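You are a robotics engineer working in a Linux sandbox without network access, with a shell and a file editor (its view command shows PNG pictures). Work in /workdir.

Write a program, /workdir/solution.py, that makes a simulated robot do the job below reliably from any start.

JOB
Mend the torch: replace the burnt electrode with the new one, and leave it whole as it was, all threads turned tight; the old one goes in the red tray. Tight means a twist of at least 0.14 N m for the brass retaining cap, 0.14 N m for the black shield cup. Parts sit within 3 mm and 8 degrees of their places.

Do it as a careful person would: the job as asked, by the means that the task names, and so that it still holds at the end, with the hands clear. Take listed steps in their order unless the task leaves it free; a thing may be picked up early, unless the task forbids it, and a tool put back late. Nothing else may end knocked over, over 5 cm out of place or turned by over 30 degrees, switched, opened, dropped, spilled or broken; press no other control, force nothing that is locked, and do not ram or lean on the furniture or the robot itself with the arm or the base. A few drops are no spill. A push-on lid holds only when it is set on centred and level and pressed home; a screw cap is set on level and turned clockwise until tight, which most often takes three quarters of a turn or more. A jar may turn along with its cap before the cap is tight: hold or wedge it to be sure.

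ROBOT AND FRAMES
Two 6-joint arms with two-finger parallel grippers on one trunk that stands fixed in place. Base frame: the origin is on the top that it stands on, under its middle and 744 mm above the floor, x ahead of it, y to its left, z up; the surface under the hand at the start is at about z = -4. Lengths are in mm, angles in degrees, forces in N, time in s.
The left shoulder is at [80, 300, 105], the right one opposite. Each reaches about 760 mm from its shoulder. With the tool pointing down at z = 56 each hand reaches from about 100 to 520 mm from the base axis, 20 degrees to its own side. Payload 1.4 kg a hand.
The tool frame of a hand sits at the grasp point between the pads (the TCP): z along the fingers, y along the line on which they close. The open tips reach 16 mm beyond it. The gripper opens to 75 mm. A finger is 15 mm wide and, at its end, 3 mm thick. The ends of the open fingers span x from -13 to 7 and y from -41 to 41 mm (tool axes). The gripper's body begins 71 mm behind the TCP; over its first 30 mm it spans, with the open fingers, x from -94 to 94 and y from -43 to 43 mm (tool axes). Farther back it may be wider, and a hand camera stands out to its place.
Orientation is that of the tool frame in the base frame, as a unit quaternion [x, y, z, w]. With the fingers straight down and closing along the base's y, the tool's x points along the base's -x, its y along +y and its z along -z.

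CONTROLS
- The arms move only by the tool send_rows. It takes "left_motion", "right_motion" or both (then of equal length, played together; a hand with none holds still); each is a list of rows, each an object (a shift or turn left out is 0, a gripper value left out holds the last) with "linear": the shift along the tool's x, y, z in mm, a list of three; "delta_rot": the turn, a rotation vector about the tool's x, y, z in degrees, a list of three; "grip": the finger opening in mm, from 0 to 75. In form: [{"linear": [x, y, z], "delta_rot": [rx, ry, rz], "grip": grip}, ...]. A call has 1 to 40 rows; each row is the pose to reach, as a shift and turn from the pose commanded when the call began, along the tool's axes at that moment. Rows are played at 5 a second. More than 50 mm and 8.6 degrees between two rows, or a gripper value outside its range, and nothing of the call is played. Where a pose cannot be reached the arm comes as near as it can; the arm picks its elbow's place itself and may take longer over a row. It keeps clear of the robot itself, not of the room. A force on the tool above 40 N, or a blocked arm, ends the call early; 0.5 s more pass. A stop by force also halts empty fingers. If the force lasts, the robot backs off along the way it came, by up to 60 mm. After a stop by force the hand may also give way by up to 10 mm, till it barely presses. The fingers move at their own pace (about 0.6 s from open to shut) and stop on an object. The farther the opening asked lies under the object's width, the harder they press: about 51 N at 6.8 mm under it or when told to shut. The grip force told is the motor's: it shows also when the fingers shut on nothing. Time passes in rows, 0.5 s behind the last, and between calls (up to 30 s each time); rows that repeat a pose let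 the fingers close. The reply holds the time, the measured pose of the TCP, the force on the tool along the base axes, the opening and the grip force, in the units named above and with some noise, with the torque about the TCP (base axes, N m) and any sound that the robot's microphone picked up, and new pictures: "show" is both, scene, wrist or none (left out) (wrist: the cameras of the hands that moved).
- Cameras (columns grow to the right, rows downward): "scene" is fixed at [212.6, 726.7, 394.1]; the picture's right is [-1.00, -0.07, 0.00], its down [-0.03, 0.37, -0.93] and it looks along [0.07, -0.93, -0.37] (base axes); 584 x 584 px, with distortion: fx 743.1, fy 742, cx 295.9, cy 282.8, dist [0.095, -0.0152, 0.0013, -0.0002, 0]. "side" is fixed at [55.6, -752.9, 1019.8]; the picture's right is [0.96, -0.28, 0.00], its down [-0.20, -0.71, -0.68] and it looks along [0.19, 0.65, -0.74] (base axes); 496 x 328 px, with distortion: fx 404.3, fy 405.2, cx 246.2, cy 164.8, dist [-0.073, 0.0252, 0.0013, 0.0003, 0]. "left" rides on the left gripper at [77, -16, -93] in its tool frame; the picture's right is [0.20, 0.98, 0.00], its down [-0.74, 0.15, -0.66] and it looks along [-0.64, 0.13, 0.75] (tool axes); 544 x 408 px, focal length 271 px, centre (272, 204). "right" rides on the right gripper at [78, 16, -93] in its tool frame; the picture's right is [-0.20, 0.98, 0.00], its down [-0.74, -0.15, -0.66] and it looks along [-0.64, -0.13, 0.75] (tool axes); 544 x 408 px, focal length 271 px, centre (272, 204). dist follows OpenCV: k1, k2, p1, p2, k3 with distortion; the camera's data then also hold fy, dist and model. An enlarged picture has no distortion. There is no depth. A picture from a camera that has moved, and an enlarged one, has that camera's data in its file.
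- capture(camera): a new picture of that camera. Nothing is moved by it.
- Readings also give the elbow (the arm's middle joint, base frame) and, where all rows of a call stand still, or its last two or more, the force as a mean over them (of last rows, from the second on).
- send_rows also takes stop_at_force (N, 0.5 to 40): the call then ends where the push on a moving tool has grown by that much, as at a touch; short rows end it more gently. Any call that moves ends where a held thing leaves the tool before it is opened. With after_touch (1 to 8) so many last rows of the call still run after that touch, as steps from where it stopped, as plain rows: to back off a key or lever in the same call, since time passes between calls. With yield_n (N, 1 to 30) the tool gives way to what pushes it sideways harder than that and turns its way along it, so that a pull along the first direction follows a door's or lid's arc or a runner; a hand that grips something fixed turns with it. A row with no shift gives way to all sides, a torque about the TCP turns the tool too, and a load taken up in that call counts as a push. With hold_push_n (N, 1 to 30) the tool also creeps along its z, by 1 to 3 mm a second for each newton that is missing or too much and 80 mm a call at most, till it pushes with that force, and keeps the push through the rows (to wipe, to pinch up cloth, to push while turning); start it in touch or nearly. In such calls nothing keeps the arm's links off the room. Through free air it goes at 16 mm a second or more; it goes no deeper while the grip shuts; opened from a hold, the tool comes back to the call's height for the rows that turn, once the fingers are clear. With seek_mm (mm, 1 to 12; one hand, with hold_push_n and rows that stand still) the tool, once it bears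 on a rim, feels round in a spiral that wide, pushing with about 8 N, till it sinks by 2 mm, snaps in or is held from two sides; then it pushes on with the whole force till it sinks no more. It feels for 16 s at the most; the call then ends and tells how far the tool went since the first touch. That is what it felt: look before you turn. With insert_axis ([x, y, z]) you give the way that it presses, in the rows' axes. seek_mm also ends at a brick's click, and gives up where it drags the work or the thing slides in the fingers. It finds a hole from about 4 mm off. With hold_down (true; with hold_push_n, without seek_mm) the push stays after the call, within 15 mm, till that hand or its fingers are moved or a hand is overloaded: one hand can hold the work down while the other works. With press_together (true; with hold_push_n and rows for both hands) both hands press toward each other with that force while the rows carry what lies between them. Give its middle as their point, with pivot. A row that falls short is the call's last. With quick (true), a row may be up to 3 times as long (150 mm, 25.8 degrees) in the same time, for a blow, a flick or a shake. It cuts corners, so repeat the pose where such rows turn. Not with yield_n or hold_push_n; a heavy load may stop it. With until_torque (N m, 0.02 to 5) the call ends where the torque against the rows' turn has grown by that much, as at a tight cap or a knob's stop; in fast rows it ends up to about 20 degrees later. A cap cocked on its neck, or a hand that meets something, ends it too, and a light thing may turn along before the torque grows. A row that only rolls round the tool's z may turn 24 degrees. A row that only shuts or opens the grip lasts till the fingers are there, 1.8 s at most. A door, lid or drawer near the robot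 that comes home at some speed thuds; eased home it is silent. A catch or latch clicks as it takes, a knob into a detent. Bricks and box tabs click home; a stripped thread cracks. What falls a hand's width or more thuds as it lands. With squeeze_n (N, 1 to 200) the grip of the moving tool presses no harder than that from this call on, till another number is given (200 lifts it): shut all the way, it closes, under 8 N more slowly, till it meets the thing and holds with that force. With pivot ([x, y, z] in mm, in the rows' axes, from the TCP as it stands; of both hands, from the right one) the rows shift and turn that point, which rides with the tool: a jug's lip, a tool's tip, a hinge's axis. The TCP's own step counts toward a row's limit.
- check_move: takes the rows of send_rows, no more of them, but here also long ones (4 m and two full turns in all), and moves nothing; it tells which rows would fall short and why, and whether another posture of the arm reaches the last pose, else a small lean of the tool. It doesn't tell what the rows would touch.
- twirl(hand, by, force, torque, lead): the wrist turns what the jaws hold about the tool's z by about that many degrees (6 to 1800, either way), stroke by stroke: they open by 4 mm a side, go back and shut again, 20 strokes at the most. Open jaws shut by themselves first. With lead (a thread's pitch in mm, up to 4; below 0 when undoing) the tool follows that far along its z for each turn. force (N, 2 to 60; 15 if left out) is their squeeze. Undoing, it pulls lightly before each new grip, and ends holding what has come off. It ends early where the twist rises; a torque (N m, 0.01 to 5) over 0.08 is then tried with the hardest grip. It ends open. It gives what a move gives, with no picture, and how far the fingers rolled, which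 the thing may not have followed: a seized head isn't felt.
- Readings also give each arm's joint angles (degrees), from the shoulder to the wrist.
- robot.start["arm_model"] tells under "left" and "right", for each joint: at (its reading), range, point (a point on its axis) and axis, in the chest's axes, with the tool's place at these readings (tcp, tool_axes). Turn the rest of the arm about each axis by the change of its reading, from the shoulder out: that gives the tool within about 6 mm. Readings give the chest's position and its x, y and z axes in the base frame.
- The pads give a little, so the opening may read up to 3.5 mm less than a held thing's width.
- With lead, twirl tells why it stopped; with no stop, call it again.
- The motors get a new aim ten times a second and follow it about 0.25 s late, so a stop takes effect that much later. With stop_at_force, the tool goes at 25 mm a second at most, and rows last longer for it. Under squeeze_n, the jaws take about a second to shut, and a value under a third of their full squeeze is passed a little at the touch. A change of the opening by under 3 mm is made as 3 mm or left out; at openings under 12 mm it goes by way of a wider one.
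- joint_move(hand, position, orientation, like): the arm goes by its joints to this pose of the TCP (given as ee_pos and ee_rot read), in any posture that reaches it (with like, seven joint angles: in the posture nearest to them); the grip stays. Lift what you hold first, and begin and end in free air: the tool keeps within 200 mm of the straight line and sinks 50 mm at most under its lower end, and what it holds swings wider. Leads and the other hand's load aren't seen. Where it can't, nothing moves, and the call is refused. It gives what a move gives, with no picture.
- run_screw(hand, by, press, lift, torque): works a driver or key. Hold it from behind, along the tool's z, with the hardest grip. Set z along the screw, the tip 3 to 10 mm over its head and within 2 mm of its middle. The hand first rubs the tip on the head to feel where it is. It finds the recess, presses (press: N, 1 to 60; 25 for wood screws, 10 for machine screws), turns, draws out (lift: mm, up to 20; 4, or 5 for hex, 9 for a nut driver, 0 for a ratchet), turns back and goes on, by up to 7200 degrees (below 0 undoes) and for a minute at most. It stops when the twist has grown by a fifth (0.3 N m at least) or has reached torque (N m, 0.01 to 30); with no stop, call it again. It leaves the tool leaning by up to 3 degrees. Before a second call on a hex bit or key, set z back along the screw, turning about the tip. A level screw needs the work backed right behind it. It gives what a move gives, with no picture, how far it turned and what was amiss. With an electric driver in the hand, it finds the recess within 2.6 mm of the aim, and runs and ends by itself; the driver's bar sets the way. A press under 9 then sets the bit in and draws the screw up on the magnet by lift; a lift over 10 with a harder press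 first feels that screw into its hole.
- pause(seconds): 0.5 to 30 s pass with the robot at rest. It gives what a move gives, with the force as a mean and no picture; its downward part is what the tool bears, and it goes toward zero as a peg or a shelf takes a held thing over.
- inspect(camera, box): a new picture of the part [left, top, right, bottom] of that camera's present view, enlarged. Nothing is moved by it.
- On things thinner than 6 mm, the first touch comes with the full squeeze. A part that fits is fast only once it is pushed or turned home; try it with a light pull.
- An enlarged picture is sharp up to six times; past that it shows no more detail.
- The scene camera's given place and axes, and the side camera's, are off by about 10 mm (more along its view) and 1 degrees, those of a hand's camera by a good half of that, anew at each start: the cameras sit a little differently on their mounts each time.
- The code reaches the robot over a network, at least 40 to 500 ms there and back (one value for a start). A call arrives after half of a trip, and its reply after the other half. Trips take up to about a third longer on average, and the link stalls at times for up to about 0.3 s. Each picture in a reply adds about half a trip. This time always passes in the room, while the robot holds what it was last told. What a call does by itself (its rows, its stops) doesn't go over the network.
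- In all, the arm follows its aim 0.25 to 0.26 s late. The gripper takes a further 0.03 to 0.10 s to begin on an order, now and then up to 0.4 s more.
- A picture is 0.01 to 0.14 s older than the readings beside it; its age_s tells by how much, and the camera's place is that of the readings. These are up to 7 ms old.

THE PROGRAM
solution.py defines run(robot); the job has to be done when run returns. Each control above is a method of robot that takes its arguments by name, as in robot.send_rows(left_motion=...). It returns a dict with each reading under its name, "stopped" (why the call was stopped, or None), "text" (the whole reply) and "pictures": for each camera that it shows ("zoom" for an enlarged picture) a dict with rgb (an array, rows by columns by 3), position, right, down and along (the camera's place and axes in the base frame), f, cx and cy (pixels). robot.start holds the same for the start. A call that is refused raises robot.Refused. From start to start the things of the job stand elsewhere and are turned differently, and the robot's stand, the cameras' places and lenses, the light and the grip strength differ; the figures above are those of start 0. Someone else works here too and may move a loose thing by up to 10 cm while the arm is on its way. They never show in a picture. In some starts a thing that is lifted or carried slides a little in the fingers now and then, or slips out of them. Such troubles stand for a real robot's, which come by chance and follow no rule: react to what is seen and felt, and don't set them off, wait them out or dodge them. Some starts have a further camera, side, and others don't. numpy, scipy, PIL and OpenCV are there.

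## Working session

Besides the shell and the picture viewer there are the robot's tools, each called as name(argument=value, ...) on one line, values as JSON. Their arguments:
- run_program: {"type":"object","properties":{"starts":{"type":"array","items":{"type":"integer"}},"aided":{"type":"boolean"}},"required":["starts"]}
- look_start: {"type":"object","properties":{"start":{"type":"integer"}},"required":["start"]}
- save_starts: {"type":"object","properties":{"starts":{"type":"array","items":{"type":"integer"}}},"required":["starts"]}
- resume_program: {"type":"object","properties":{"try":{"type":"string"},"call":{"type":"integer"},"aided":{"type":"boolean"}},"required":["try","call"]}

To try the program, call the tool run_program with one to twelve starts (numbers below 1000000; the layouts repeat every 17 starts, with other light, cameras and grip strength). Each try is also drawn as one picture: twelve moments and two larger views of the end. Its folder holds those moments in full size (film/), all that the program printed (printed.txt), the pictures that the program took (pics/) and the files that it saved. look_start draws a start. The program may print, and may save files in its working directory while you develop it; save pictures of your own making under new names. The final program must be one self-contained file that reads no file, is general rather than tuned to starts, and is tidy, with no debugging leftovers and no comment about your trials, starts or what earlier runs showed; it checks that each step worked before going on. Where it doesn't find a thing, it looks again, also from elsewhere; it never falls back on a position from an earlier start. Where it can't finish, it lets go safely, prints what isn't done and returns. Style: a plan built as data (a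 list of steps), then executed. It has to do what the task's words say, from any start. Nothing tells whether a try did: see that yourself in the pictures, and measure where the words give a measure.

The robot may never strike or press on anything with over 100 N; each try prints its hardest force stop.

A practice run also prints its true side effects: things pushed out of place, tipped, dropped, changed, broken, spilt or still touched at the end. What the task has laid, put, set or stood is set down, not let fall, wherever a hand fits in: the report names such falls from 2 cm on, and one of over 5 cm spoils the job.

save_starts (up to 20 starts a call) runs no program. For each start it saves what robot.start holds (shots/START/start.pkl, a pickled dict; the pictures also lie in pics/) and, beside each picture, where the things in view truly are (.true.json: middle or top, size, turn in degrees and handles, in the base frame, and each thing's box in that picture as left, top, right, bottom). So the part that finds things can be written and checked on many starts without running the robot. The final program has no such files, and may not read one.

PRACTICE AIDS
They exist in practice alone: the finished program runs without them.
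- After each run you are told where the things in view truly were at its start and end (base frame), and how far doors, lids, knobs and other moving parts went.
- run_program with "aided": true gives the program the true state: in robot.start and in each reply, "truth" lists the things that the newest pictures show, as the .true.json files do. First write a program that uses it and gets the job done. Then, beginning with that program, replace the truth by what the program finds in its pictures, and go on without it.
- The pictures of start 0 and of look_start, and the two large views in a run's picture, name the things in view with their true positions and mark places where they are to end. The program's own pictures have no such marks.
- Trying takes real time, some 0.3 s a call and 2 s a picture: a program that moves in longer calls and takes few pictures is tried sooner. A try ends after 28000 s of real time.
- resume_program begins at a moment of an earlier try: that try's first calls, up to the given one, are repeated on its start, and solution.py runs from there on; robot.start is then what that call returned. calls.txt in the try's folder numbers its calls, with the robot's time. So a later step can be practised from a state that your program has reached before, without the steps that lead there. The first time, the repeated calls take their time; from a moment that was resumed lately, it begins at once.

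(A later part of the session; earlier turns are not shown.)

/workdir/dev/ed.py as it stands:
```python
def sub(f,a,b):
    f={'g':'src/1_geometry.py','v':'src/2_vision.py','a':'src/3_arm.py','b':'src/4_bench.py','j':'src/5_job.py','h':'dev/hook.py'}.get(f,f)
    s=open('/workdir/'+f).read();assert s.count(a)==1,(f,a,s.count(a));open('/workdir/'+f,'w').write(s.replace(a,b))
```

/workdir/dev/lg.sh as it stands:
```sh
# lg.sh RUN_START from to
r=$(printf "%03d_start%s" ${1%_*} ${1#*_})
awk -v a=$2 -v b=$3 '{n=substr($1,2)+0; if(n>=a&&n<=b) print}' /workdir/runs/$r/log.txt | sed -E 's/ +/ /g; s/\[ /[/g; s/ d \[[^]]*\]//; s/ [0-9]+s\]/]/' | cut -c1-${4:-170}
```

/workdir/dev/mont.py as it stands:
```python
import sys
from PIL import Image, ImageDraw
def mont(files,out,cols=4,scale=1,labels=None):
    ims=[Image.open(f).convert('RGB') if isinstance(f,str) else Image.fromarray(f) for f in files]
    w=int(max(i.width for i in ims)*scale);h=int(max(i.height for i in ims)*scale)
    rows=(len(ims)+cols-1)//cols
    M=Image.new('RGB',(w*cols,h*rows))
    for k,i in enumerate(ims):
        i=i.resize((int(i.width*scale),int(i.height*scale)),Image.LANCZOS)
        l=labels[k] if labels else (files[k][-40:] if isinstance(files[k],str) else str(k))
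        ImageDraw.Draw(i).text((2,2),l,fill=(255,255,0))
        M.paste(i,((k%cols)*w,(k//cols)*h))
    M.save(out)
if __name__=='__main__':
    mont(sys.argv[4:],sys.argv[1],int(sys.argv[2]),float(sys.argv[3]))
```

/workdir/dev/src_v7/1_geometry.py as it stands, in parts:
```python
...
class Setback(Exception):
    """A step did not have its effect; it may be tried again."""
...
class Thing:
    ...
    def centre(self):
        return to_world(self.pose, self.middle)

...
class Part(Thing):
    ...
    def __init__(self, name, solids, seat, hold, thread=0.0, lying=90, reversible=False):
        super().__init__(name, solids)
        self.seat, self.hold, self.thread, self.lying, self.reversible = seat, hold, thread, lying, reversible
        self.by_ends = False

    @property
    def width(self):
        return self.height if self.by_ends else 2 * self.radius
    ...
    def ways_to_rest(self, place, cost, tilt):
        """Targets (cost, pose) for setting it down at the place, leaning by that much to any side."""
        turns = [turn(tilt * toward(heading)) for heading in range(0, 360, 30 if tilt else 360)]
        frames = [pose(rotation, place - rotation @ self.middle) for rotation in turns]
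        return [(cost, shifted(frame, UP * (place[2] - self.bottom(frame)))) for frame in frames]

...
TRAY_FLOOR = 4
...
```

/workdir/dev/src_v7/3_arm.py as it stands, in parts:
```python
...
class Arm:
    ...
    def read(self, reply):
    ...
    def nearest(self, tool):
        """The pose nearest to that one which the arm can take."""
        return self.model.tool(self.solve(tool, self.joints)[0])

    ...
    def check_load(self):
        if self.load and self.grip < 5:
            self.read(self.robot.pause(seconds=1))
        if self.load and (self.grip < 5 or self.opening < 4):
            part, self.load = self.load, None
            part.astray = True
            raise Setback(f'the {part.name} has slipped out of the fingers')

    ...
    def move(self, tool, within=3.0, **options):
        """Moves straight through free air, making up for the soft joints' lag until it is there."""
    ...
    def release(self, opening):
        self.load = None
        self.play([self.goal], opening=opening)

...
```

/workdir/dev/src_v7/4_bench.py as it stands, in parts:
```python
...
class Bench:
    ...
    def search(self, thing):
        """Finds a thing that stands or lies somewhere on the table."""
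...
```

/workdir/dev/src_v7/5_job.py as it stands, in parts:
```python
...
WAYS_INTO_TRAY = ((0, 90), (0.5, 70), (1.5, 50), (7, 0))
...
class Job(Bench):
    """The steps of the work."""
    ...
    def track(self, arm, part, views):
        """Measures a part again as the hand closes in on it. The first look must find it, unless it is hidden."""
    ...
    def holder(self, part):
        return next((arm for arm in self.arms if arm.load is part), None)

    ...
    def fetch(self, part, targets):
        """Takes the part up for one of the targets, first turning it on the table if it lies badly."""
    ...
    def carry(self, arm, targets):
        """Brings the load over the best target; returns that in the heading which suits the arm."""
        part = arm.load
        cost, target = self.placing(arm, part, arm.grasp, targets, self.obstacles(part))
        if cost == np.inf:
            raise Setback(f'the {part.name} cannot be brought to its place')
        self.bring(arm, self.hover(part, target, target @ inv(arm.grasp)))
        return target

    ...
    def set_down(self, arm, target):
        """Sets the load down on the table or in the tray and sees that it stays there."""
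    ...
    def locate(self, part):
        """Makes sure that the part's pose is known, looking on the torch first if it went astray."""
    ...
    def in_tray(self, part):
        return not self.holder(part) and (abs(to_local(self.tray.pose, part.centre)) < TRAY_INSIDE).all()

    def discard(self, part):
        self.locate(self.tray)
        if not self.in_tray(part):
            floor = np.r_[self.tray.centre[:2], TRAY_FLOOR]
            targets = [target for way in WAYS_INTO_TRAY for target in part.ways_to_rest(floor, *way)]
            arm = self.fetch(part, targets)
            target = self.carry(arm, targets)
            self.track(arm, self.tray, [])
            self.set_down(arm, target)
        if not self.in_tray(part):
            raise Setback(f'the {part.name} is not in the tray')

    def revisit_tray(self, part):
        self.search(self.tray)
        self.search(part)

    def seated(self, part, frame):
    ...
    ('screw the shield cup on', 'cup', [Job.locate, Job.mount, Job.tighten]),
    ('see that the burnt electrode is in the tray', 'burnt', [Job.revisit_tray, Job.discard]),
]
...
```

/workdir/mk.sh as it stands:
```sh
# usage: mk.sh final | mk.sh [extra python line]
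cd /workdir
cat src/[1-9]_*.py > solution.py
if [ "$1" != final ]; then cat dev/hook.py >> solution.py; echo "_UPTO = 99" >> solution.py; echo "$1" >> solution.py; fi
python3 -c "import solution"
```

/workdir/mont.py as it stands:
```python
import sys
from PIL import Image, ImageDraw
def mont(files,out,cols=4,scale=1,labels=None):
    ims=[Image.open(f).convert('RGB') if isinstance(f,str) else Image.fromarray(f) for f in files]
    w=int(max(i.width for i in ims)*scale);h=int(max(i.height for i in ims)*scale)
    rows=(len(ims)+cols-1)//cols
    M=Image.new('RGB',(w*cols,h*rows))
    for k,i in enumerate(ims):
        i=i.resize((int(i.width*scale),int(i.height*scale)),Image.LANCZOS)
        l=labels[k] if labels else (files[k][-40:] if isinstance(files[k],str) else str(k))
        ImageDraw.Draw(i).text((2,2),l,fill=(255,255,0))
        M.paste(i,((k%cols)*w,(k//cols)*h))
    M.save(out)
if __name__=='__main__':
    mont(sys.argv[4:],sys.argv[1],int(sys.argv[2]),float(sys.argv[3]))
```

View /workdir/v/a.png

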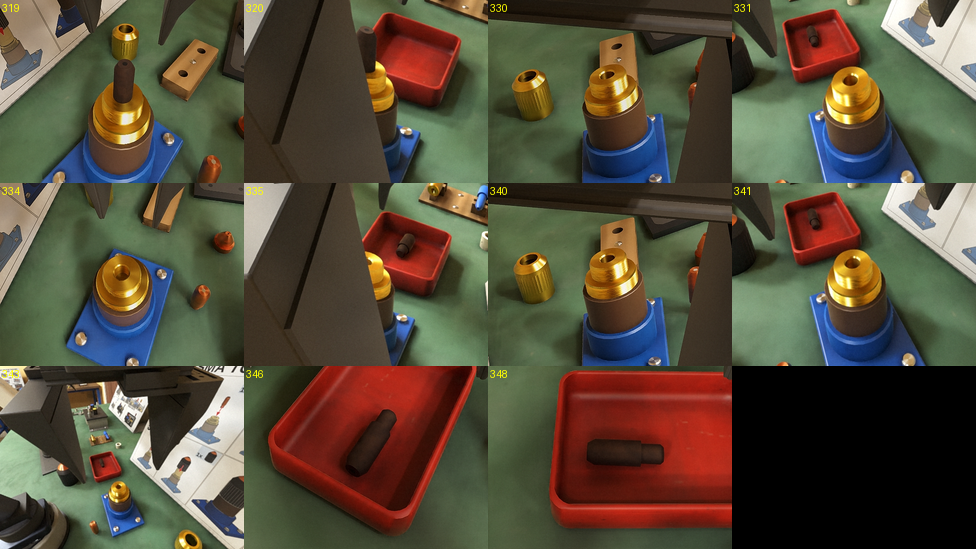

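```bash
cd /workdir && cat > dev/e.py <<'EOF'
exec(open('/workdir/dev/ed.py').read())
sub('g','''        self.by_ends = False

    @property
    def width''','''        self.by_ends = self.dropped = False

    @property
    def width''')
sub('a','''            part.astray = True
            raise Setback(f'the {part.name} has slipped''','''            part.astray = part.dropped = True
            raise Setback(f'the {part.name} has slipped''')
sub('j','''        part = arm.load
        arm.release(part.opening)
        arm.move(arm.nearest(''','''        part = arm.load
        arm.release(part.opening)
        part.dropped = False
        arm.move(arm.nearest(''')
sub('j','''    def discard(self, part):
        self.locate(self.tray)
        if not self.in_tray(part):
            floor = np.r_[self.tray.centre[:2], TRAY_FLOOR]
            targets = [target for way in WAYS_INTO_TRAY for target in part.ways_to_rest(floor, *way)]
            arm = self.fetch(part, targets)
            target = self.carry(arm, targets)
            self.track(arm, self.tray, [])
            self.set_down(arm, target)
        if not self.in_tray(part):
            raise Setback(f'the {part.name} is not in the tray')

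    def revisit_tray(self, part):
        self.search(self.tray)
        self.search(part)
''','''    def lay_in_tray(self, part):
        floor = np.r_[self.tray.centre[:2], TRAY_FLOOR]
        targets = [target for way in WAYS_INTO_TRAY for target in part.ways_to_rest(floor, *way)]
        arm = self.fetch(part, targets)
        target = self.carry(arm, targets)
        self.track(arm, self.tray, [])
        self.set_down(arm, target)
        if not self.in_tray(part):
            raise Setback(f'the {part.name} is not in the tray')

    def discard(self, part):
        self.locate(self.tray)
        if not self.in_tray(part):
            self.lay_in_tray(part)

    def revisit_tray(self, part):
        """Lays the part in the tray if it is no longer there, or if it has only fallen into it."""
        self.search(self.tray)
        if not self.holder(part):
            self.search(part)
        if part.dropped or not self.in_tray(part):
            self.lay_in_tray(part)
''')
sub('j','''('see that the burnt electrode is in the tray', 'burnt', [Job.revisit_tray, Job.discard])''','''('see that the burnt electrode is set down in the tray', 'burnt', [Job.revisit_tray])''')
EOF
python3 dev/e.py && sh mk.sh "
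def pretend(job, part): part.pose, part.dropped = shifted(job.tray.pose, 5*UP), True
PLAN[:] = PLAN[:5] + [('pretend', 'burnt', [pretend]), PLAN[6], PLAN[-1]]"
```

```text
(no output)
```

resume_program(try="037_start5115", call=692)

```text
start 5115: the program ran to its end; ended at 1862 s after 154 calls; force stops 0; side effects: none; picture: runs/038_start5115/film.png
truly, at the start (base frame, mm): new electrode middle [98.0, -53.0, 15.0], turned 37.0 degrees; black shield cup middle [165.0, -38.0, 91.0], turned -101.0 degrees; red tray top [194.0, 109.0, -1.0], turned -101.0 degrees; blue inlet guide middle [283.0, 278.0, 13.0], turned 169.0 degrees; feed drive leaflet middle [539.0, 438.0, 127.0], turned -101.0 degrees; brass outlet guide middle [225.0, 293.0, 13.0], turned -11.0 degrees; torch leaflet middle [380.0, -113.0, 127.0], turned -90.0 degrees; yellow axle cap middle [143.0, 343.0, 3.0], turned 79.0 degrees; red pivot cap middle [155.0, 402.0, 3.0], turned 79.0 degrees; red tray middle [194.0, 109.0, 7.0], turned -101.0 degrees; square-bored drive roll middle [195.0, 608.0, 1.0], turned -101.0 degrees; pressure arm middle [295.0, 682.0, 14.0], turned -11.0 degrees
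truly, at the end (base frame, mm): new electrode middle [165.0, -38.0, 87.0], turned 16.0 degrees; black shield cup middle [165.0, -38.0, 91.0], turned 27.0 degrees; burnt electrode middle [190.0, 107.0, 5.0], turned -118.0 degrees; red tray top [192.0, 106.0, -1.0], turned -101.0 degrees; brass outlet guide middle [225.0, 293.0, 13.0], turned -11.0 degrees; blue inlet guide middle [283.0, 278.0, 13.0], turned 169.0 degrees; yellow axle cap middle [143.0, 343.0, 3.0], turned 79.0 degrees; red pivot cap middle [155.0, 402.0, 3.0], turned 79.0 degrees; red tray middle [192.0, 106.0, 7.0], turned -101.0 degrees; torch leaflet middle [380.0, -113.0, 127.0], turned -90.0 degrees; feed drive leaflet middle [539.0, 438.0, 127.0], turned -101.0 degrees; square-bored drive roll middle [195.0, 608.0, 1.0], turned -101.0 degrees
[154] The torch is mended.
```

```bash
cd /workdir && sh dev/lg.sh 38_5115 95 154 110 | grep -E 'grasp|shut|lower|carried|!!|ROBOT'; sh mk.sh final; awk 'length>120{print "long: "FNR}' solution.py; grep -c -E 'hook|pretend|truth' solution.py; rm -rf dev/src_v8; cp -r src dev/src_v8
```

```text
[125] grasp burnt electrode cost 4.83 left q [61.2 -1.7 131. 47.2 86.4 -42.9] pitch 0.00
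[125] grasp burnt electrode cost 4.83 left q [61.2 -1.7 131. 47.2 86.4 -42.9] pitch 0.00
[132] shut left burnt electrode 12.00 F [-0.7 -0.6 7.3]
[134] carried to [51.4 135.2 10.2] q [52.6 -5.2 116.1 62.2 87.8 23.2]
[143] lower -> -1.12 F [-1.4 0.5 4.3] side [-0.2 0.7]
[154] !! The torch is mended.
0
```

run_program(starts=[6810,6811,6812,6813,6814,6815,6816,6817,6818,6819])

```text
start 6810: the program ran to its end; ended at 1250 s after 649 calls; force stops 0; side effects: none; picture: runs/039_start6810/film.png
truly, at the start (base frame, mm): new electrode middle [160.0, -95.0, 12.0], turned -61.0 degrees; black shield cup middle [243.0, -10.0, 88.0], turned -86.0 degrees; red tray top [234.0, 139.0, -4.0], turned -86.0 degrees; blue inlet guide middle [277.0, 325.0, 10.0], turned -176.0 degrees; brass outlet guide middle [217.0, 326.0, 10.0], turned 4.0 degrees; red tray middle [234.0, 139.0, 4.0], turned -86.0 degrees; feed drive leaflet middle [482.0, 546.0, 124.0], turned -86.0 degrees; torch leaflet middle [516.0, -31.0, 124.0], turned -86.0 degrees; yellow axle cap middle [125.0, 353.0, 0.0], turned 94.0 degrees; pressure roller middle [117.0, 477.0, -2.0], turned -86.0 degrees; black roll knob middle [112.0, 547.0, 4.0], turned 94.0 degrees
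truly, at the end (base frame, mm): new electrode middle [243.0, -11.0, 84.0], turned -85.0 degrees; black shield cup middle [243.0, -10.0, 88.0], turned 32.0 degrees; burnt electrode middle [235.0, 137.0, 2.0], turned -97.0 degrees; red tray top [234.0, 139.0, -4.0], turned -86.0 degrees; brass outlet guide middle [217.0, 326.0, 10.0], turned 4.0 degrees; blue inlet guide middle [277.0, 325.0, 10.0], turned -176.0 degrees; yellow axle cap middle [125.0, 353.0, 0.0], turned 94.0 degrees; red pivot cap middle [121.0, 412.0, 0.0], turned 94.0 degrees; red tray middle [234.0, 139.0, 4.0], turned -86.0 degrees; pressure roller middle [117.0, 477.0, -2.0], turned -86.0 degrees; black roll knob middle [112.0, 547.0, 4.0], turned 94.0 degrees; feed drive leaflet middle [482.0, 546.0, 124.0], turned -86.0 degrees; square-bored drive roll middle [107.0, 622.0, -2.0], turned -86.0 degrees; torch leaflet middle [516.0, -31.0, 124.0], turned -86.0 degrees
The torch is mended.

start 6811: the program ran to its end; ended at 1276 s after 655 calls; force stops 0; side effects: none; picture: runs/039_start6811/film.png
truly, at the start (base frame, mm): new electrode middle [264.0, -73.0, 17.0], turned 117.0 degrees; black shield cup middle [348.0, 45.0, 93.0], turned -78.0 degrees; red tray top [426.0, 86.0, 1.0], turned 108.0 degrees; blue inlet guide middle [331.0, 382.0, 15.0], turned -168.0 degrees; brass outlet guide middle [272.0, 374.0, 15.0], turned 12.0 degrees; red tray middle [426.0, 86.0, 9.0], turned 108.0 degrees; torch leaflet middle [598.0, 72.0, 129.0], turned -80.0 degrees; feed drive leaflet middle [501.0, 631.0, 129.0], turned -78.0 degrees
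truly, at the end (base frame, mm): new electrode middle [348.0, 46.0, 89.0], turned 116.0 degrees; brass retaining cap middle [348.0, 45.0, 92.0], turned 23.0 degrees; black shield cup middle [348.0, 45.0, 93.0], turned 29.0 degrees; burnt electrode middle [417.0, 89.0, 7.0], turned 6.0 degrees; red tray top [426.0, 86.0, 1.0], turned 108.0 degrees; brass outlet guide middle [272.0, 374.0, 15.0], turned 12.0 degrees; yellow axle cap middle [177.0, 387.0, 5.0], turned 102.0 degrees; blue inlet guide middle [331.0, 382.0, 15.0], turned -168.0 degrees; red pivot cap middle [164.0, 445.0, 5.0], turned 102.0 degrees; pressure roller middle [151.0, 509.0, 3.0], turned -78.0 degrees; black roll knob middle [136.0, 577.0, 9.0], turned 102.0 degrees; square-bored drive roll middle [120.0, 651.0, 3.0], turned -78.0 degrees; red tray middle [426.0, 86.0, 9.0], turned 108.0 degrees; feed drive leaflet middle [501.0, 631.0, 129.0], turned -78.0 degrees
While trying to take the nozzle off: the nozzle has slipped out of the fingers
While trying to screw the shield cup on: the shield cup is not where it was
The torch is mended.

start 6812: the program ran to its end; ended at 1231 s after 651 calls; force stops 0; side effects: none; picture: runs/039_start6812/film.png
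truly, at the start (base frame, mm): new electrode middle [424.0, -98.0, 15.0], turned -86.0 degrees; black shield cup middle [314.0, -30.0, 91.0], turned -78.0 degrees; red tray top [283.0, 117.0, -1.0], turned -78.0 degrees; blue inlet guide middle [300.0, 307.0, 13.0], turned -168.0 degrees; brass outlet guide middle [241.0, 299.0, 13.0], turned 12.0 degrees; red tray middle [283.0, 117.0, 7.0], turned -78.0 degrees; feed drive leaflet middle [473.0, 554.0, 127.0], turned -78.0 degrees; torch leaflet middle [570.0, -80.0, 127.0], turned -84.0 degrees; yellow axle cap middle [146.0, 313.0, 3.0], turned 102.0 degrees; red pivot cap middle [134.0, 372.0, 3.0], turned 102.0 degrees; pressure roller middle [121.0, 435.0, 1.0], turned -78.0 degrees
truly, at the end (base frame, mm): new electrode middle [314.0, -30.0, 87.0], turned -128.0 degrees; black shield cup middle [314.0, -30.0, 91.0], turned 41.0 degrees; burnt electrode middle [286.0, 114.0, 5.0], turned -89.0 degrees; red tray top [283.0, 117.0, -1.0], turned -78.0 degrees; brass outlet guide middle [241.0, 299.0, 13.0], turned 12.0 degrees; blue inlet guide middle [300.0, 307.0, 13.0], turned -168.0 degrees; yellow axle cap middle [146.0, 313.0, 3.0], turned 102.0 degrees; red pivot cap middle [134.0, 372.0, 3.0], turned 102.0 degrees; pressure roller middle [121.0, 435.0, 1.0], turned -78.0 degrees; red tray middle [283.0, 117.0, 7.0], turned -78.0 degrees; feed drive leaflet middle [473.0, 554.0, 127.0], turned -78.0 degrees; torch leaflet middle [570.0, -80.0, 127.0], turned -84.0 degrees
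The torch is mended.

start 6813: the program ran to its end; ended at 1236 s after 650 calls; force stops 0; side effects: none; picture: runs/039_start6813/film.png
truly, at the start (base frame, mm): new electrode middle [165.0, -18.0, 20.0], turned 56.0 degrees; black shield cup middle [275.0, -42.0, 96.0], turned -87.0 degrees; red tray top [268.0, 108.0, 4.0], turned -87.0 degrees; blue inlet guide middle [314.0, 293.0, 18.0], turned -177.0 degrees; brass outlet guide middle [254.0, 295.0, 18.0], turned 3.0 degrees; feed drive leaflet middle [522.0, 511.0, 133.0], turned -87.0 degrees; torch leaflet middle [513.0, -69.0, 133.0], turned -83.0 degrees; red tray middle [268.0, 108.0, 12.0], turned -87.0 degrees; yellow axle cap middle [162.0, 323.0, 8.0], turned 93.0 degrees; red pivot cap middle [159.0, 383.0, 8.0], turned 93.0 degrees; pressure roller middle [156.0, 448.0, 6.0], turned -87.0 degrees; pressure arm middle [228.0, 689.0, 19.0], turned 3.0 degrees
truly, at the end (base frame, mm): new electrode middle [274.0, -42.0, 92.0], turned 51.0 degrees; black shield cup middle [275.0, -42.0, 96.0], turned 37.0 degrees; burnt electrode middle [267.0, 109.0, 10.0], turned -86.0 degrees; red tray top [267.0, 108.0, 4.0], turned -87.0 degrees; brass outlet guide middle [254.0, 295.0, 18.0], turned 3.0 degrees; blue inlet guide middle [314.0, 293.0, 18.0], turned -177.0 degrees; yellow axle cap middle [162.0, 323.0, 8.0], turned 93.0 degrees; red pivot cap middle [159.0, 383.0, 8.0], turned 93.0 degrees; pressure roller middle [156.0, 448.0, 6.0], turned -87.0 degrees; red tray middle [267.0, 108.0, 12.0], turned -87.0 degrees; feed drive leaflet middle [522.0, 511.0, 133.0], turned -87.0 degrees; torch leaflet middle [513.0, -69.0, 133.0], turned -83.0 degrees; pressure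 arm middle [228.0, 689.0, 19.0], turned 3.0 degrees
The torch is mended.

start 6814: the program ran to its end; ended at 1267 s after 636 calls; force stops 0; side effects: none; picture: runs/039_start6814/film.png
truly, at the start (base frame, mm): new electrode middle [108.0, -45.0, 20.0], turned 85.0 degrees; black shield cup middle [241.0, -86.0, 96.0], turned -94.0 degrees; red tray top [251.0, 63.0, 4.0], turned -94.0 degrees; blue inlet guide middle [318.0, 242.0, 18.0], turned 176.0 degrees; brass outlet guide middle [259.0, 250.0, 18.0], turned -4.0 degrees; feed drive leaflet middle [551.0, 434.0, 132.0], turned -94.0 degrees; yellow axle cap middle [171.0, 289.0, 8.0], turned 86.0 degrees; red pivot cap middle [175.0, 349.0, 8.0], turned 86.0 degrees; torch leaflet middle [457.0, -86.0, 132.0], turned -90.0 degrees; pressure roller middle [180.0, 414.0, 6.0], turned -94.0 degrees; red tray middle [251.0, 63.0, 12.0], turned -94.0 degrees; black roll knob middle [184.0, 484.0, 12.0], turned 86.0 degrees; square-bored drive roll middle [190.0, 559.0, 6.0], turned -94.0 degrees; pressure arm middle [279.0, 645.0, 19.0], turned -4.0 degrees
truly, at the end (base frame, mm): black shield cup middle [241.0, -86.0, 96.0], turned 25.0 degrees; burnt electrode middle [251.0, 62.0, 10.0], turned -177.0 degrees; red tray top [251.0, 63.0, 4.0], turned -94.0 degrees; brass outlet guide middle [259.0, 250.0, 18.0], turned -4.0 degrees; yellow axle cap middle [171.0, 289.0, 8.0], turned 86.0 degrees; blue inlet guide middle [318.0, 242.0, 18.0], turned 176.0 degrees; red pivot cap middle [175.0, 349.0, 8.0], turned 86.0 degrees; pressure roller middle [180.0, 414.0, 6.0], turned -94.0 degrees; black roll knob middle [184.0, 484.0, 12.0], turned 86.0 degrees; red tray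 middle [251.0, 63.0, 12.0], turned -94.0 degrees; square-bored drive roll middle [190.0, 559.0, 6.0], turned -94.0 degrees; feed drive leaflet middle [551.0, 434.0, 132.0], turned -94.0 degrees; torch leaflet middle [457.0, -86.0, 132.0], turned -90.0 degrees; pressure arm middle [279.0, 645.0, 19.0], turned -4.0 degrees
The torch is mended.

start 6815: the program ran to its end; ended at 1257 s after 654 calls; force stops 0; side effects: none; picture: runs/039_start6815/film.png
truly, at the start (base frame, mm): new electrode middle [98.0, -53.0, 15.0], turned 37.0 degrees; black shield cup middle [165.0, -38.0, 91.0], turned -101.0 degrees; red tray top [194.0, 109.0, -1.0], turned -101.0 degrees; blue inlet guide middle [283.0, 278.0, 13.0], turned 169.0 degrees; feed drive leaflet middle [539.0, 438.0, 128.0], turned -101.0 degrees; brass outlet guide middle [225.0, 293.0, 13.0], turned -11.0 degrees; torch leaflet middle [394.0, -113.0, 128.0], turned -88.0 degrees; yellow axle cap middle [143.0, 343.0, 3.0], turned 79.0 degrees; red tray middle [194.0, 109.0, 7.0], turned -101.0 degrees; black roll knob middle [181.0, 534.0, 7.0], turned 79.0 degrees; square-bored drive roll middle [195.0, 608.0, 1.0], turned -101.0 degrees; pressure arm middle [295.0, 682.0, 15.0], turned -11.0 degrees
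truly, at the end (base frame, mm): new electrode middle [164.0, -39.0, 87.0], turned 24.0 degrees; black shield cup middle [165.0, -38.0, 91.0], turned 46.0 degrees; burnt electrode middle [191.0, 107.0, 6.0], turned 93.0 degrees; red tray top [194.0, 109.0, -1.0], turned -101.0 degrees; brass outlet guide middle [225.0, 293.0, 13.0], turned -11.0 degrees; blue inlet guide middle [283.0, 278.0, 13.0], turned 169.0 degrees; yellow axle cap middle [143.0, 343.0, 3.0], turned 79.0 degrees; red tray middle [194.0, 109.0, 7.0], turned -101.0 degrees; torch leaflet middle [394.0, -113.0, 128.0], turned -88.0 degrees; black roll knob middle [181.0, 534.0, 7.0], turned 79.0 degrees; feed drive leaflet middle [539.0, 438.0, 128.0], turned -101.0 degrees; square-bored drive roll middle [195.0, 608.0, 1.0], turned -101.0 degrees; pressure arm middle [295.0, 682.0, 15.0], turned -11.0 degrees
The torch is mended.

start 6816: the program ran to its end; ended at 1506 s after 635 calls; force stops 0; side effects: none; picture: runs/039_start6816/film.png
truly, at the start (base frame, mm): new electrode middle [227.0, -193.0, 19.0], turned -11.0 degrees; black shield cup middle [296.0, -118.0, 95.0], turned -105.0 degrees; red tray top [335.0, 27.0, 3.0], turned -105.0 degrees; brass outlet guide middle [379.0, 209.0, 17.0], turned -15.0 degrees; red pivot cap middle [316.0, 322.0, 7.0], turned 75.0 degrees; torch leaflet middle [462.0, -286.0, 131.0], turned -115.0 degrees; blue inlet guide middle [436.0, 190.0, 17.0], turned 165.0 degrees; yellow axle cap middle [300.0, 264.0, 7.0], turned 75.0 degrees; pressure roller middle [333.0, 385.0, 5.0], turned -105.0 degrees; black roll knob middle [351.0, 452.0, 11.0], turned 75.0 degrees; square-bored drive roll middle [370.0, 525.0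, 5.0], turned -105.0 degrees; feed drive leaflet middle [700.0, 333.0, 131.0], turned -105.0 degrees; red tray middle [335.0, 27.0, 11.0], turned -105.0 degrees; pressure arm middle [474.0, 592.0, 18.0], turned -15.0 degrees; orange-knobbed tensioner middle [515.0, 667.0, 9.0], turned -105.0 degrees
truly, at the end (base frame, mm): new electrode middle [297.0, -118.0, 91.0], turned 40.0 degrees; black shield cup middle [296.0, -118.0, 95.0], turned -38.0 degrees; burnt electrode middle [329.0, 28.0, 9.0], turned 65.0 degrees; red tray top [335.0, 27.0, 3.0], turned -105.0 degrees; yellow axle cap middle [300.0, 264.0, 7.0], turned 75.0 degrees; red pivot cap middle [316.0, 322.0, 7.0], turned 75.0 degrees; pressure roller middle [333.0, 385.0, 5.0], turned -105.0 degrees; brass outlet guide middle [379.0, 209.0, 17.0], turned -15.0 degrees; black roll knob middle [351.0, 452.0, 11.0], turned 75.0 degrees; torch leaflet middle [462.0, -286.0, 131.0], turned -115.0 degrees; blue inlet guide middle [436.0, 190.0, 17.0], turned 165.0 degrees; square-bored drive roll middle [370.0, 525.0, 5.0], turned -105.0 degrees; red tray middle [335.0, 27.0, 11.0], turned -105.0 degrees; pressure arm middle [474.0, 592.0, 18.0], turned -15.0 degrees
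While trying to screw the shield cup on: the shield cup is not where it was
The torch is mended.

start 6817: the program ran to its end; ended at 1224 s after 649 calls; force stops 0; side effects: none; picture: runs/039_start6817/film.png
truly, at the start (base frame, mm): new electrode middle [409.0, 85.0, 16.0], turned -2.0 degrees; black shield cup middle [338.0, 55.0, 92.0], turned -79.0 degrees; red tray top [308.0, 202.0, 0.0], turned -79.0 degrees; blue inlet guide middle [326.0, 392.0, 14.0], turned -168.0 degrees; red tray middle [308.0, 202.0, 8.0], turned -79.0 degrees; brass outlet guide middle [266.0, 384.0, 14.0], turned 12.0 degrees; torch leaflet middle [556.0, 120.0, 129.0], turned -74.0 degrees; feed drive leaflet middle [499.0, 638.0, 129.0], turned -79.0 degrees; pressure roller middle [147.0, 521.0, 2.0], turned -79.0 degrees; black roll knob middle [133.0, 589.0, 8.0], turned 101.0 degrees
truly, at the end (base frame, mm): new electrode middle [338.0, 55.0, 88.0], turned 34.0 degrees; black shield cup middle [338.0, 55.0, 92.0], turned 52.0 degrees; burnt electrode middle [311.0, 204.0, 7.0], turned -59.0 degrees; red tray top [308.0, 202.0, 0.0], turned -79.0 degrees; brass outlet guide middle [266.0, 384.0, 14.0], turned 12.0 degrees; blue inlet guide middle [326.0, 392.0, 14.0], turned -168.0 degrees; yellow axle cap middle [172.0, 398.0, 4.0], turned 101.0 degrees; red tray middle [308.0, 202.0, 8.0], turned -79.0 degrees; pressure roller middle [147.0, 521.0, 2.0], turned -79.0 degrees; black roll knob middle [133.0, 589.0, 8.0], turned 101.0 degrees; feed drive leaflet middle [499.0, 638.0, 129.0], turned -79.0 degrees; torch leaflet middle [556.0, 120.0, 129.0], turned -74.0 degrees
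While trying to screw the shield cup on: the shield cup is not where it was
The torch is mended.

start 6818: the program ran to its end; ended at 1283 s after 653 calls; force stops 0; side effects: none; picture: runs/039_start6818/film.png
truly, at the start (base frame, mm): new electrode middle [290.0, -190.0, 18.0], turned -6.0 degrees; black shield cup middle [347.0, -43.0, 94.0], turned -89.0 degrees; red tray top [344.0, 107.0, 2.0], turned -89.0 degrees; blue inlet guide middle [395.0, 292.0, 16.0], turned -179.0 degrees; brass outlet guide middle [334.0, 294.0, 16.0], turned 1.0 degrees; red tray middle [344.0, 107.0, 10.0], turned -89.0 degrees; torch leaflet middle [589.0, -94.0, 131.0], turned -83.0 degrees; feed drive leaflet middle [609.0, 503.0, 131.0], turned -89.0 degrees; black roll knob middle [239.0, 520.0, 10.0], turned 91.0 degrees; square-bored drive roll middle [238.0, 595.0, 4.0], turned -89.0 degrees; pressure arm middle [319.0, 689.0, 18.0], turned 1.0 degrees
truly, at the end (base frame, mm): new electrode middle [347.0, -43.0, 90.0], turned 11.0 degrees; black shield cup middle [347.0, -43.0, 94.0], turned -3.0 degrees; burnt electrode middle [349.0, 105.0, 9.0], turned -92.0 degrees; red tray top [344.0, 107.0, 2.0], turned -89.0 degrees; yellow axle cap middle [244.0, 325.0, 6.0], turned 91.0 degrees; brass outlet guide middle [334.0, 294.0, 16.0], turned 1.0 degrees; red pivot cap middle [242.0, 385.0, 6.0], turned 91.0 degrees; blue inlet guide middle [395.0, 292.0, 16.0], turned -179.0 degrees; pressure roller middle [241.0, 450.0, 4.0], turned -89.0 degrees; red tray middle [344.0, 107.0, 10.0], turned -89.0 degrees; black roll knob middle [239.0, 520.0, 10.0], turned 91.0 degrees; square-bored drive roll middle [238.0, 595.0, 4.0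], turned -89.0 degrees; feed drive leaflet middle [609.0, 503.0, 131.0], turned -89.0 degrees
While trying to screw the shield cup on: the shield cup is not where it was
The torch is mended.

start 6819: the program ran to its end; ended at 1344 s after 678 calls; force stops 0; side effects: none; picture: runs/039_start6819/film.png
truly, at the start (base frame, mm): new electrode middle [141.0, -178.0, 11.0], turned 21.0 degrees; black shield cup middle [261.0, -30.0, 87.0], turned -102.0 degrees; red tray top [292.0, 116.0, -5.0], turned -102.0 degrees; blue inlet guide middle [384.0, 284.0, 9.0], turned 168.0 degrees; brass outlet guide middle [326.0, 300.0, 9.0], turned -12.0 degrees; red pivot cap middle [257.0, 410.0, -1.0], turned 78.0 degrees; red tray middle [292.0, 116.0, 3.0], turned -102.0 degrees; pressure roller middle [271.0, 474.0, -3.0], turned -102.0 degrees; feed drive leaflet middle [641.0, 441.0, 123.0], turned -102.0 degrees; black roll knob middle [285.0, 542.0, 3.0], turned 78.0 degrees; torch leaflet middle [517.0, -2.0, 123.0], turned -104.0 degrees; square-bored drive roll middle [301.0, 615.0, -3.0], turned -102.0 degrees; pressure arm middle [401.0, 689.0, 10.0], turned -12.0 degrees
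truly, at the end (base frame, mm): new electrode middle [261.0, -30.0, 83.0], turned -53.0 degrees; black shield cup middle [261.0, -30.0, 87.0], turned 14.0 degrees; burnt electrode middle [293.0, 109.0, 1.0], turned 61.0 degrees; red tray top [292.0, 116.0, -5.0], turned -102.0 degrees; brass outlet guide middle [326.0, 300.0, 9.0], turned -12.0 degrees; red pivot cap middle [257.0, 410.0, -1.0], turned 78.0 degrees; blue inlet guide middle [384.0, 284.0, 9.0], turned 168.0 degrees; pressure roller middle [271.0, 474.0, -3.0], turned -102.0 degrees; red tray middle [292.0, 116.0, 3.0], turned -102.0 degrees; black roll knob middle [285.0, 542.0, 3.0], turned 78.0 degrees; square-bored drive roll middle [301.0, 615.0, -3.0], turned -102.0 degrees; torch leaflet middle [517.0, -2.0, 123.0], turned -104.0 degrees; feed drive leaflet middle [641.0, 441.0, 123.0], turned -102.0 degrees
While trying to put the swirl ring on: the fingers shut to 0 mm, not on the swirl ring
The torch is mended.
```

```bash
cd /workdir && cmp solution.py runs/039_start6819/solution.py && echo "tested file is the final file" && python3 - <<'EOF'
exec(open('/workdir/dev/lib.py').read())
rows=[[],[],[],[]];lab=[]
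for d in sorted(glob.glob('runs/039_*')):
    fs=sorted([f for f in glob.glob(d+'/pics/*.png') if '/000_' not in f],key=lambda f:int(os.path.basename(f).split('_')[0]))
    ns=np.array([int(c[0]) for c in (l.split() for l in open(d+'/calls.txt') if l[0].isdigit()) if c[3] in('inspect','capture')])
    g=np.nonzero(np.diff(ns)>30)[0]+1;lab.append(d[-4:]);o=1 if d[-4:] in('6811','6817','6810') else 0
    for r,k in zip(rows,(g[-2]-28,g[-2]-8,g[-2],g[-1])): r.append(np.array(Image.open(fs[k+o]).convert('RGB'))[::-1,::-1][:,110:434])
mont(sum(rows,[]),'v/a.png',10,.38,lab*4)
EOF
```

```text
tested file is the final file
```

View /workdir/v/a.png

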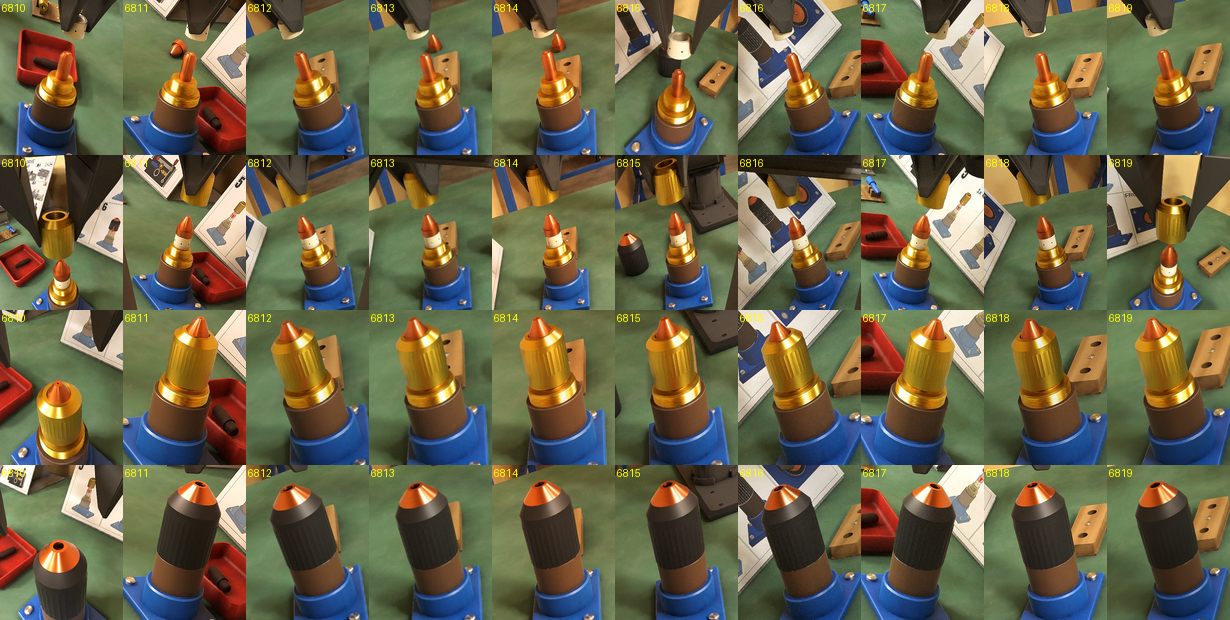

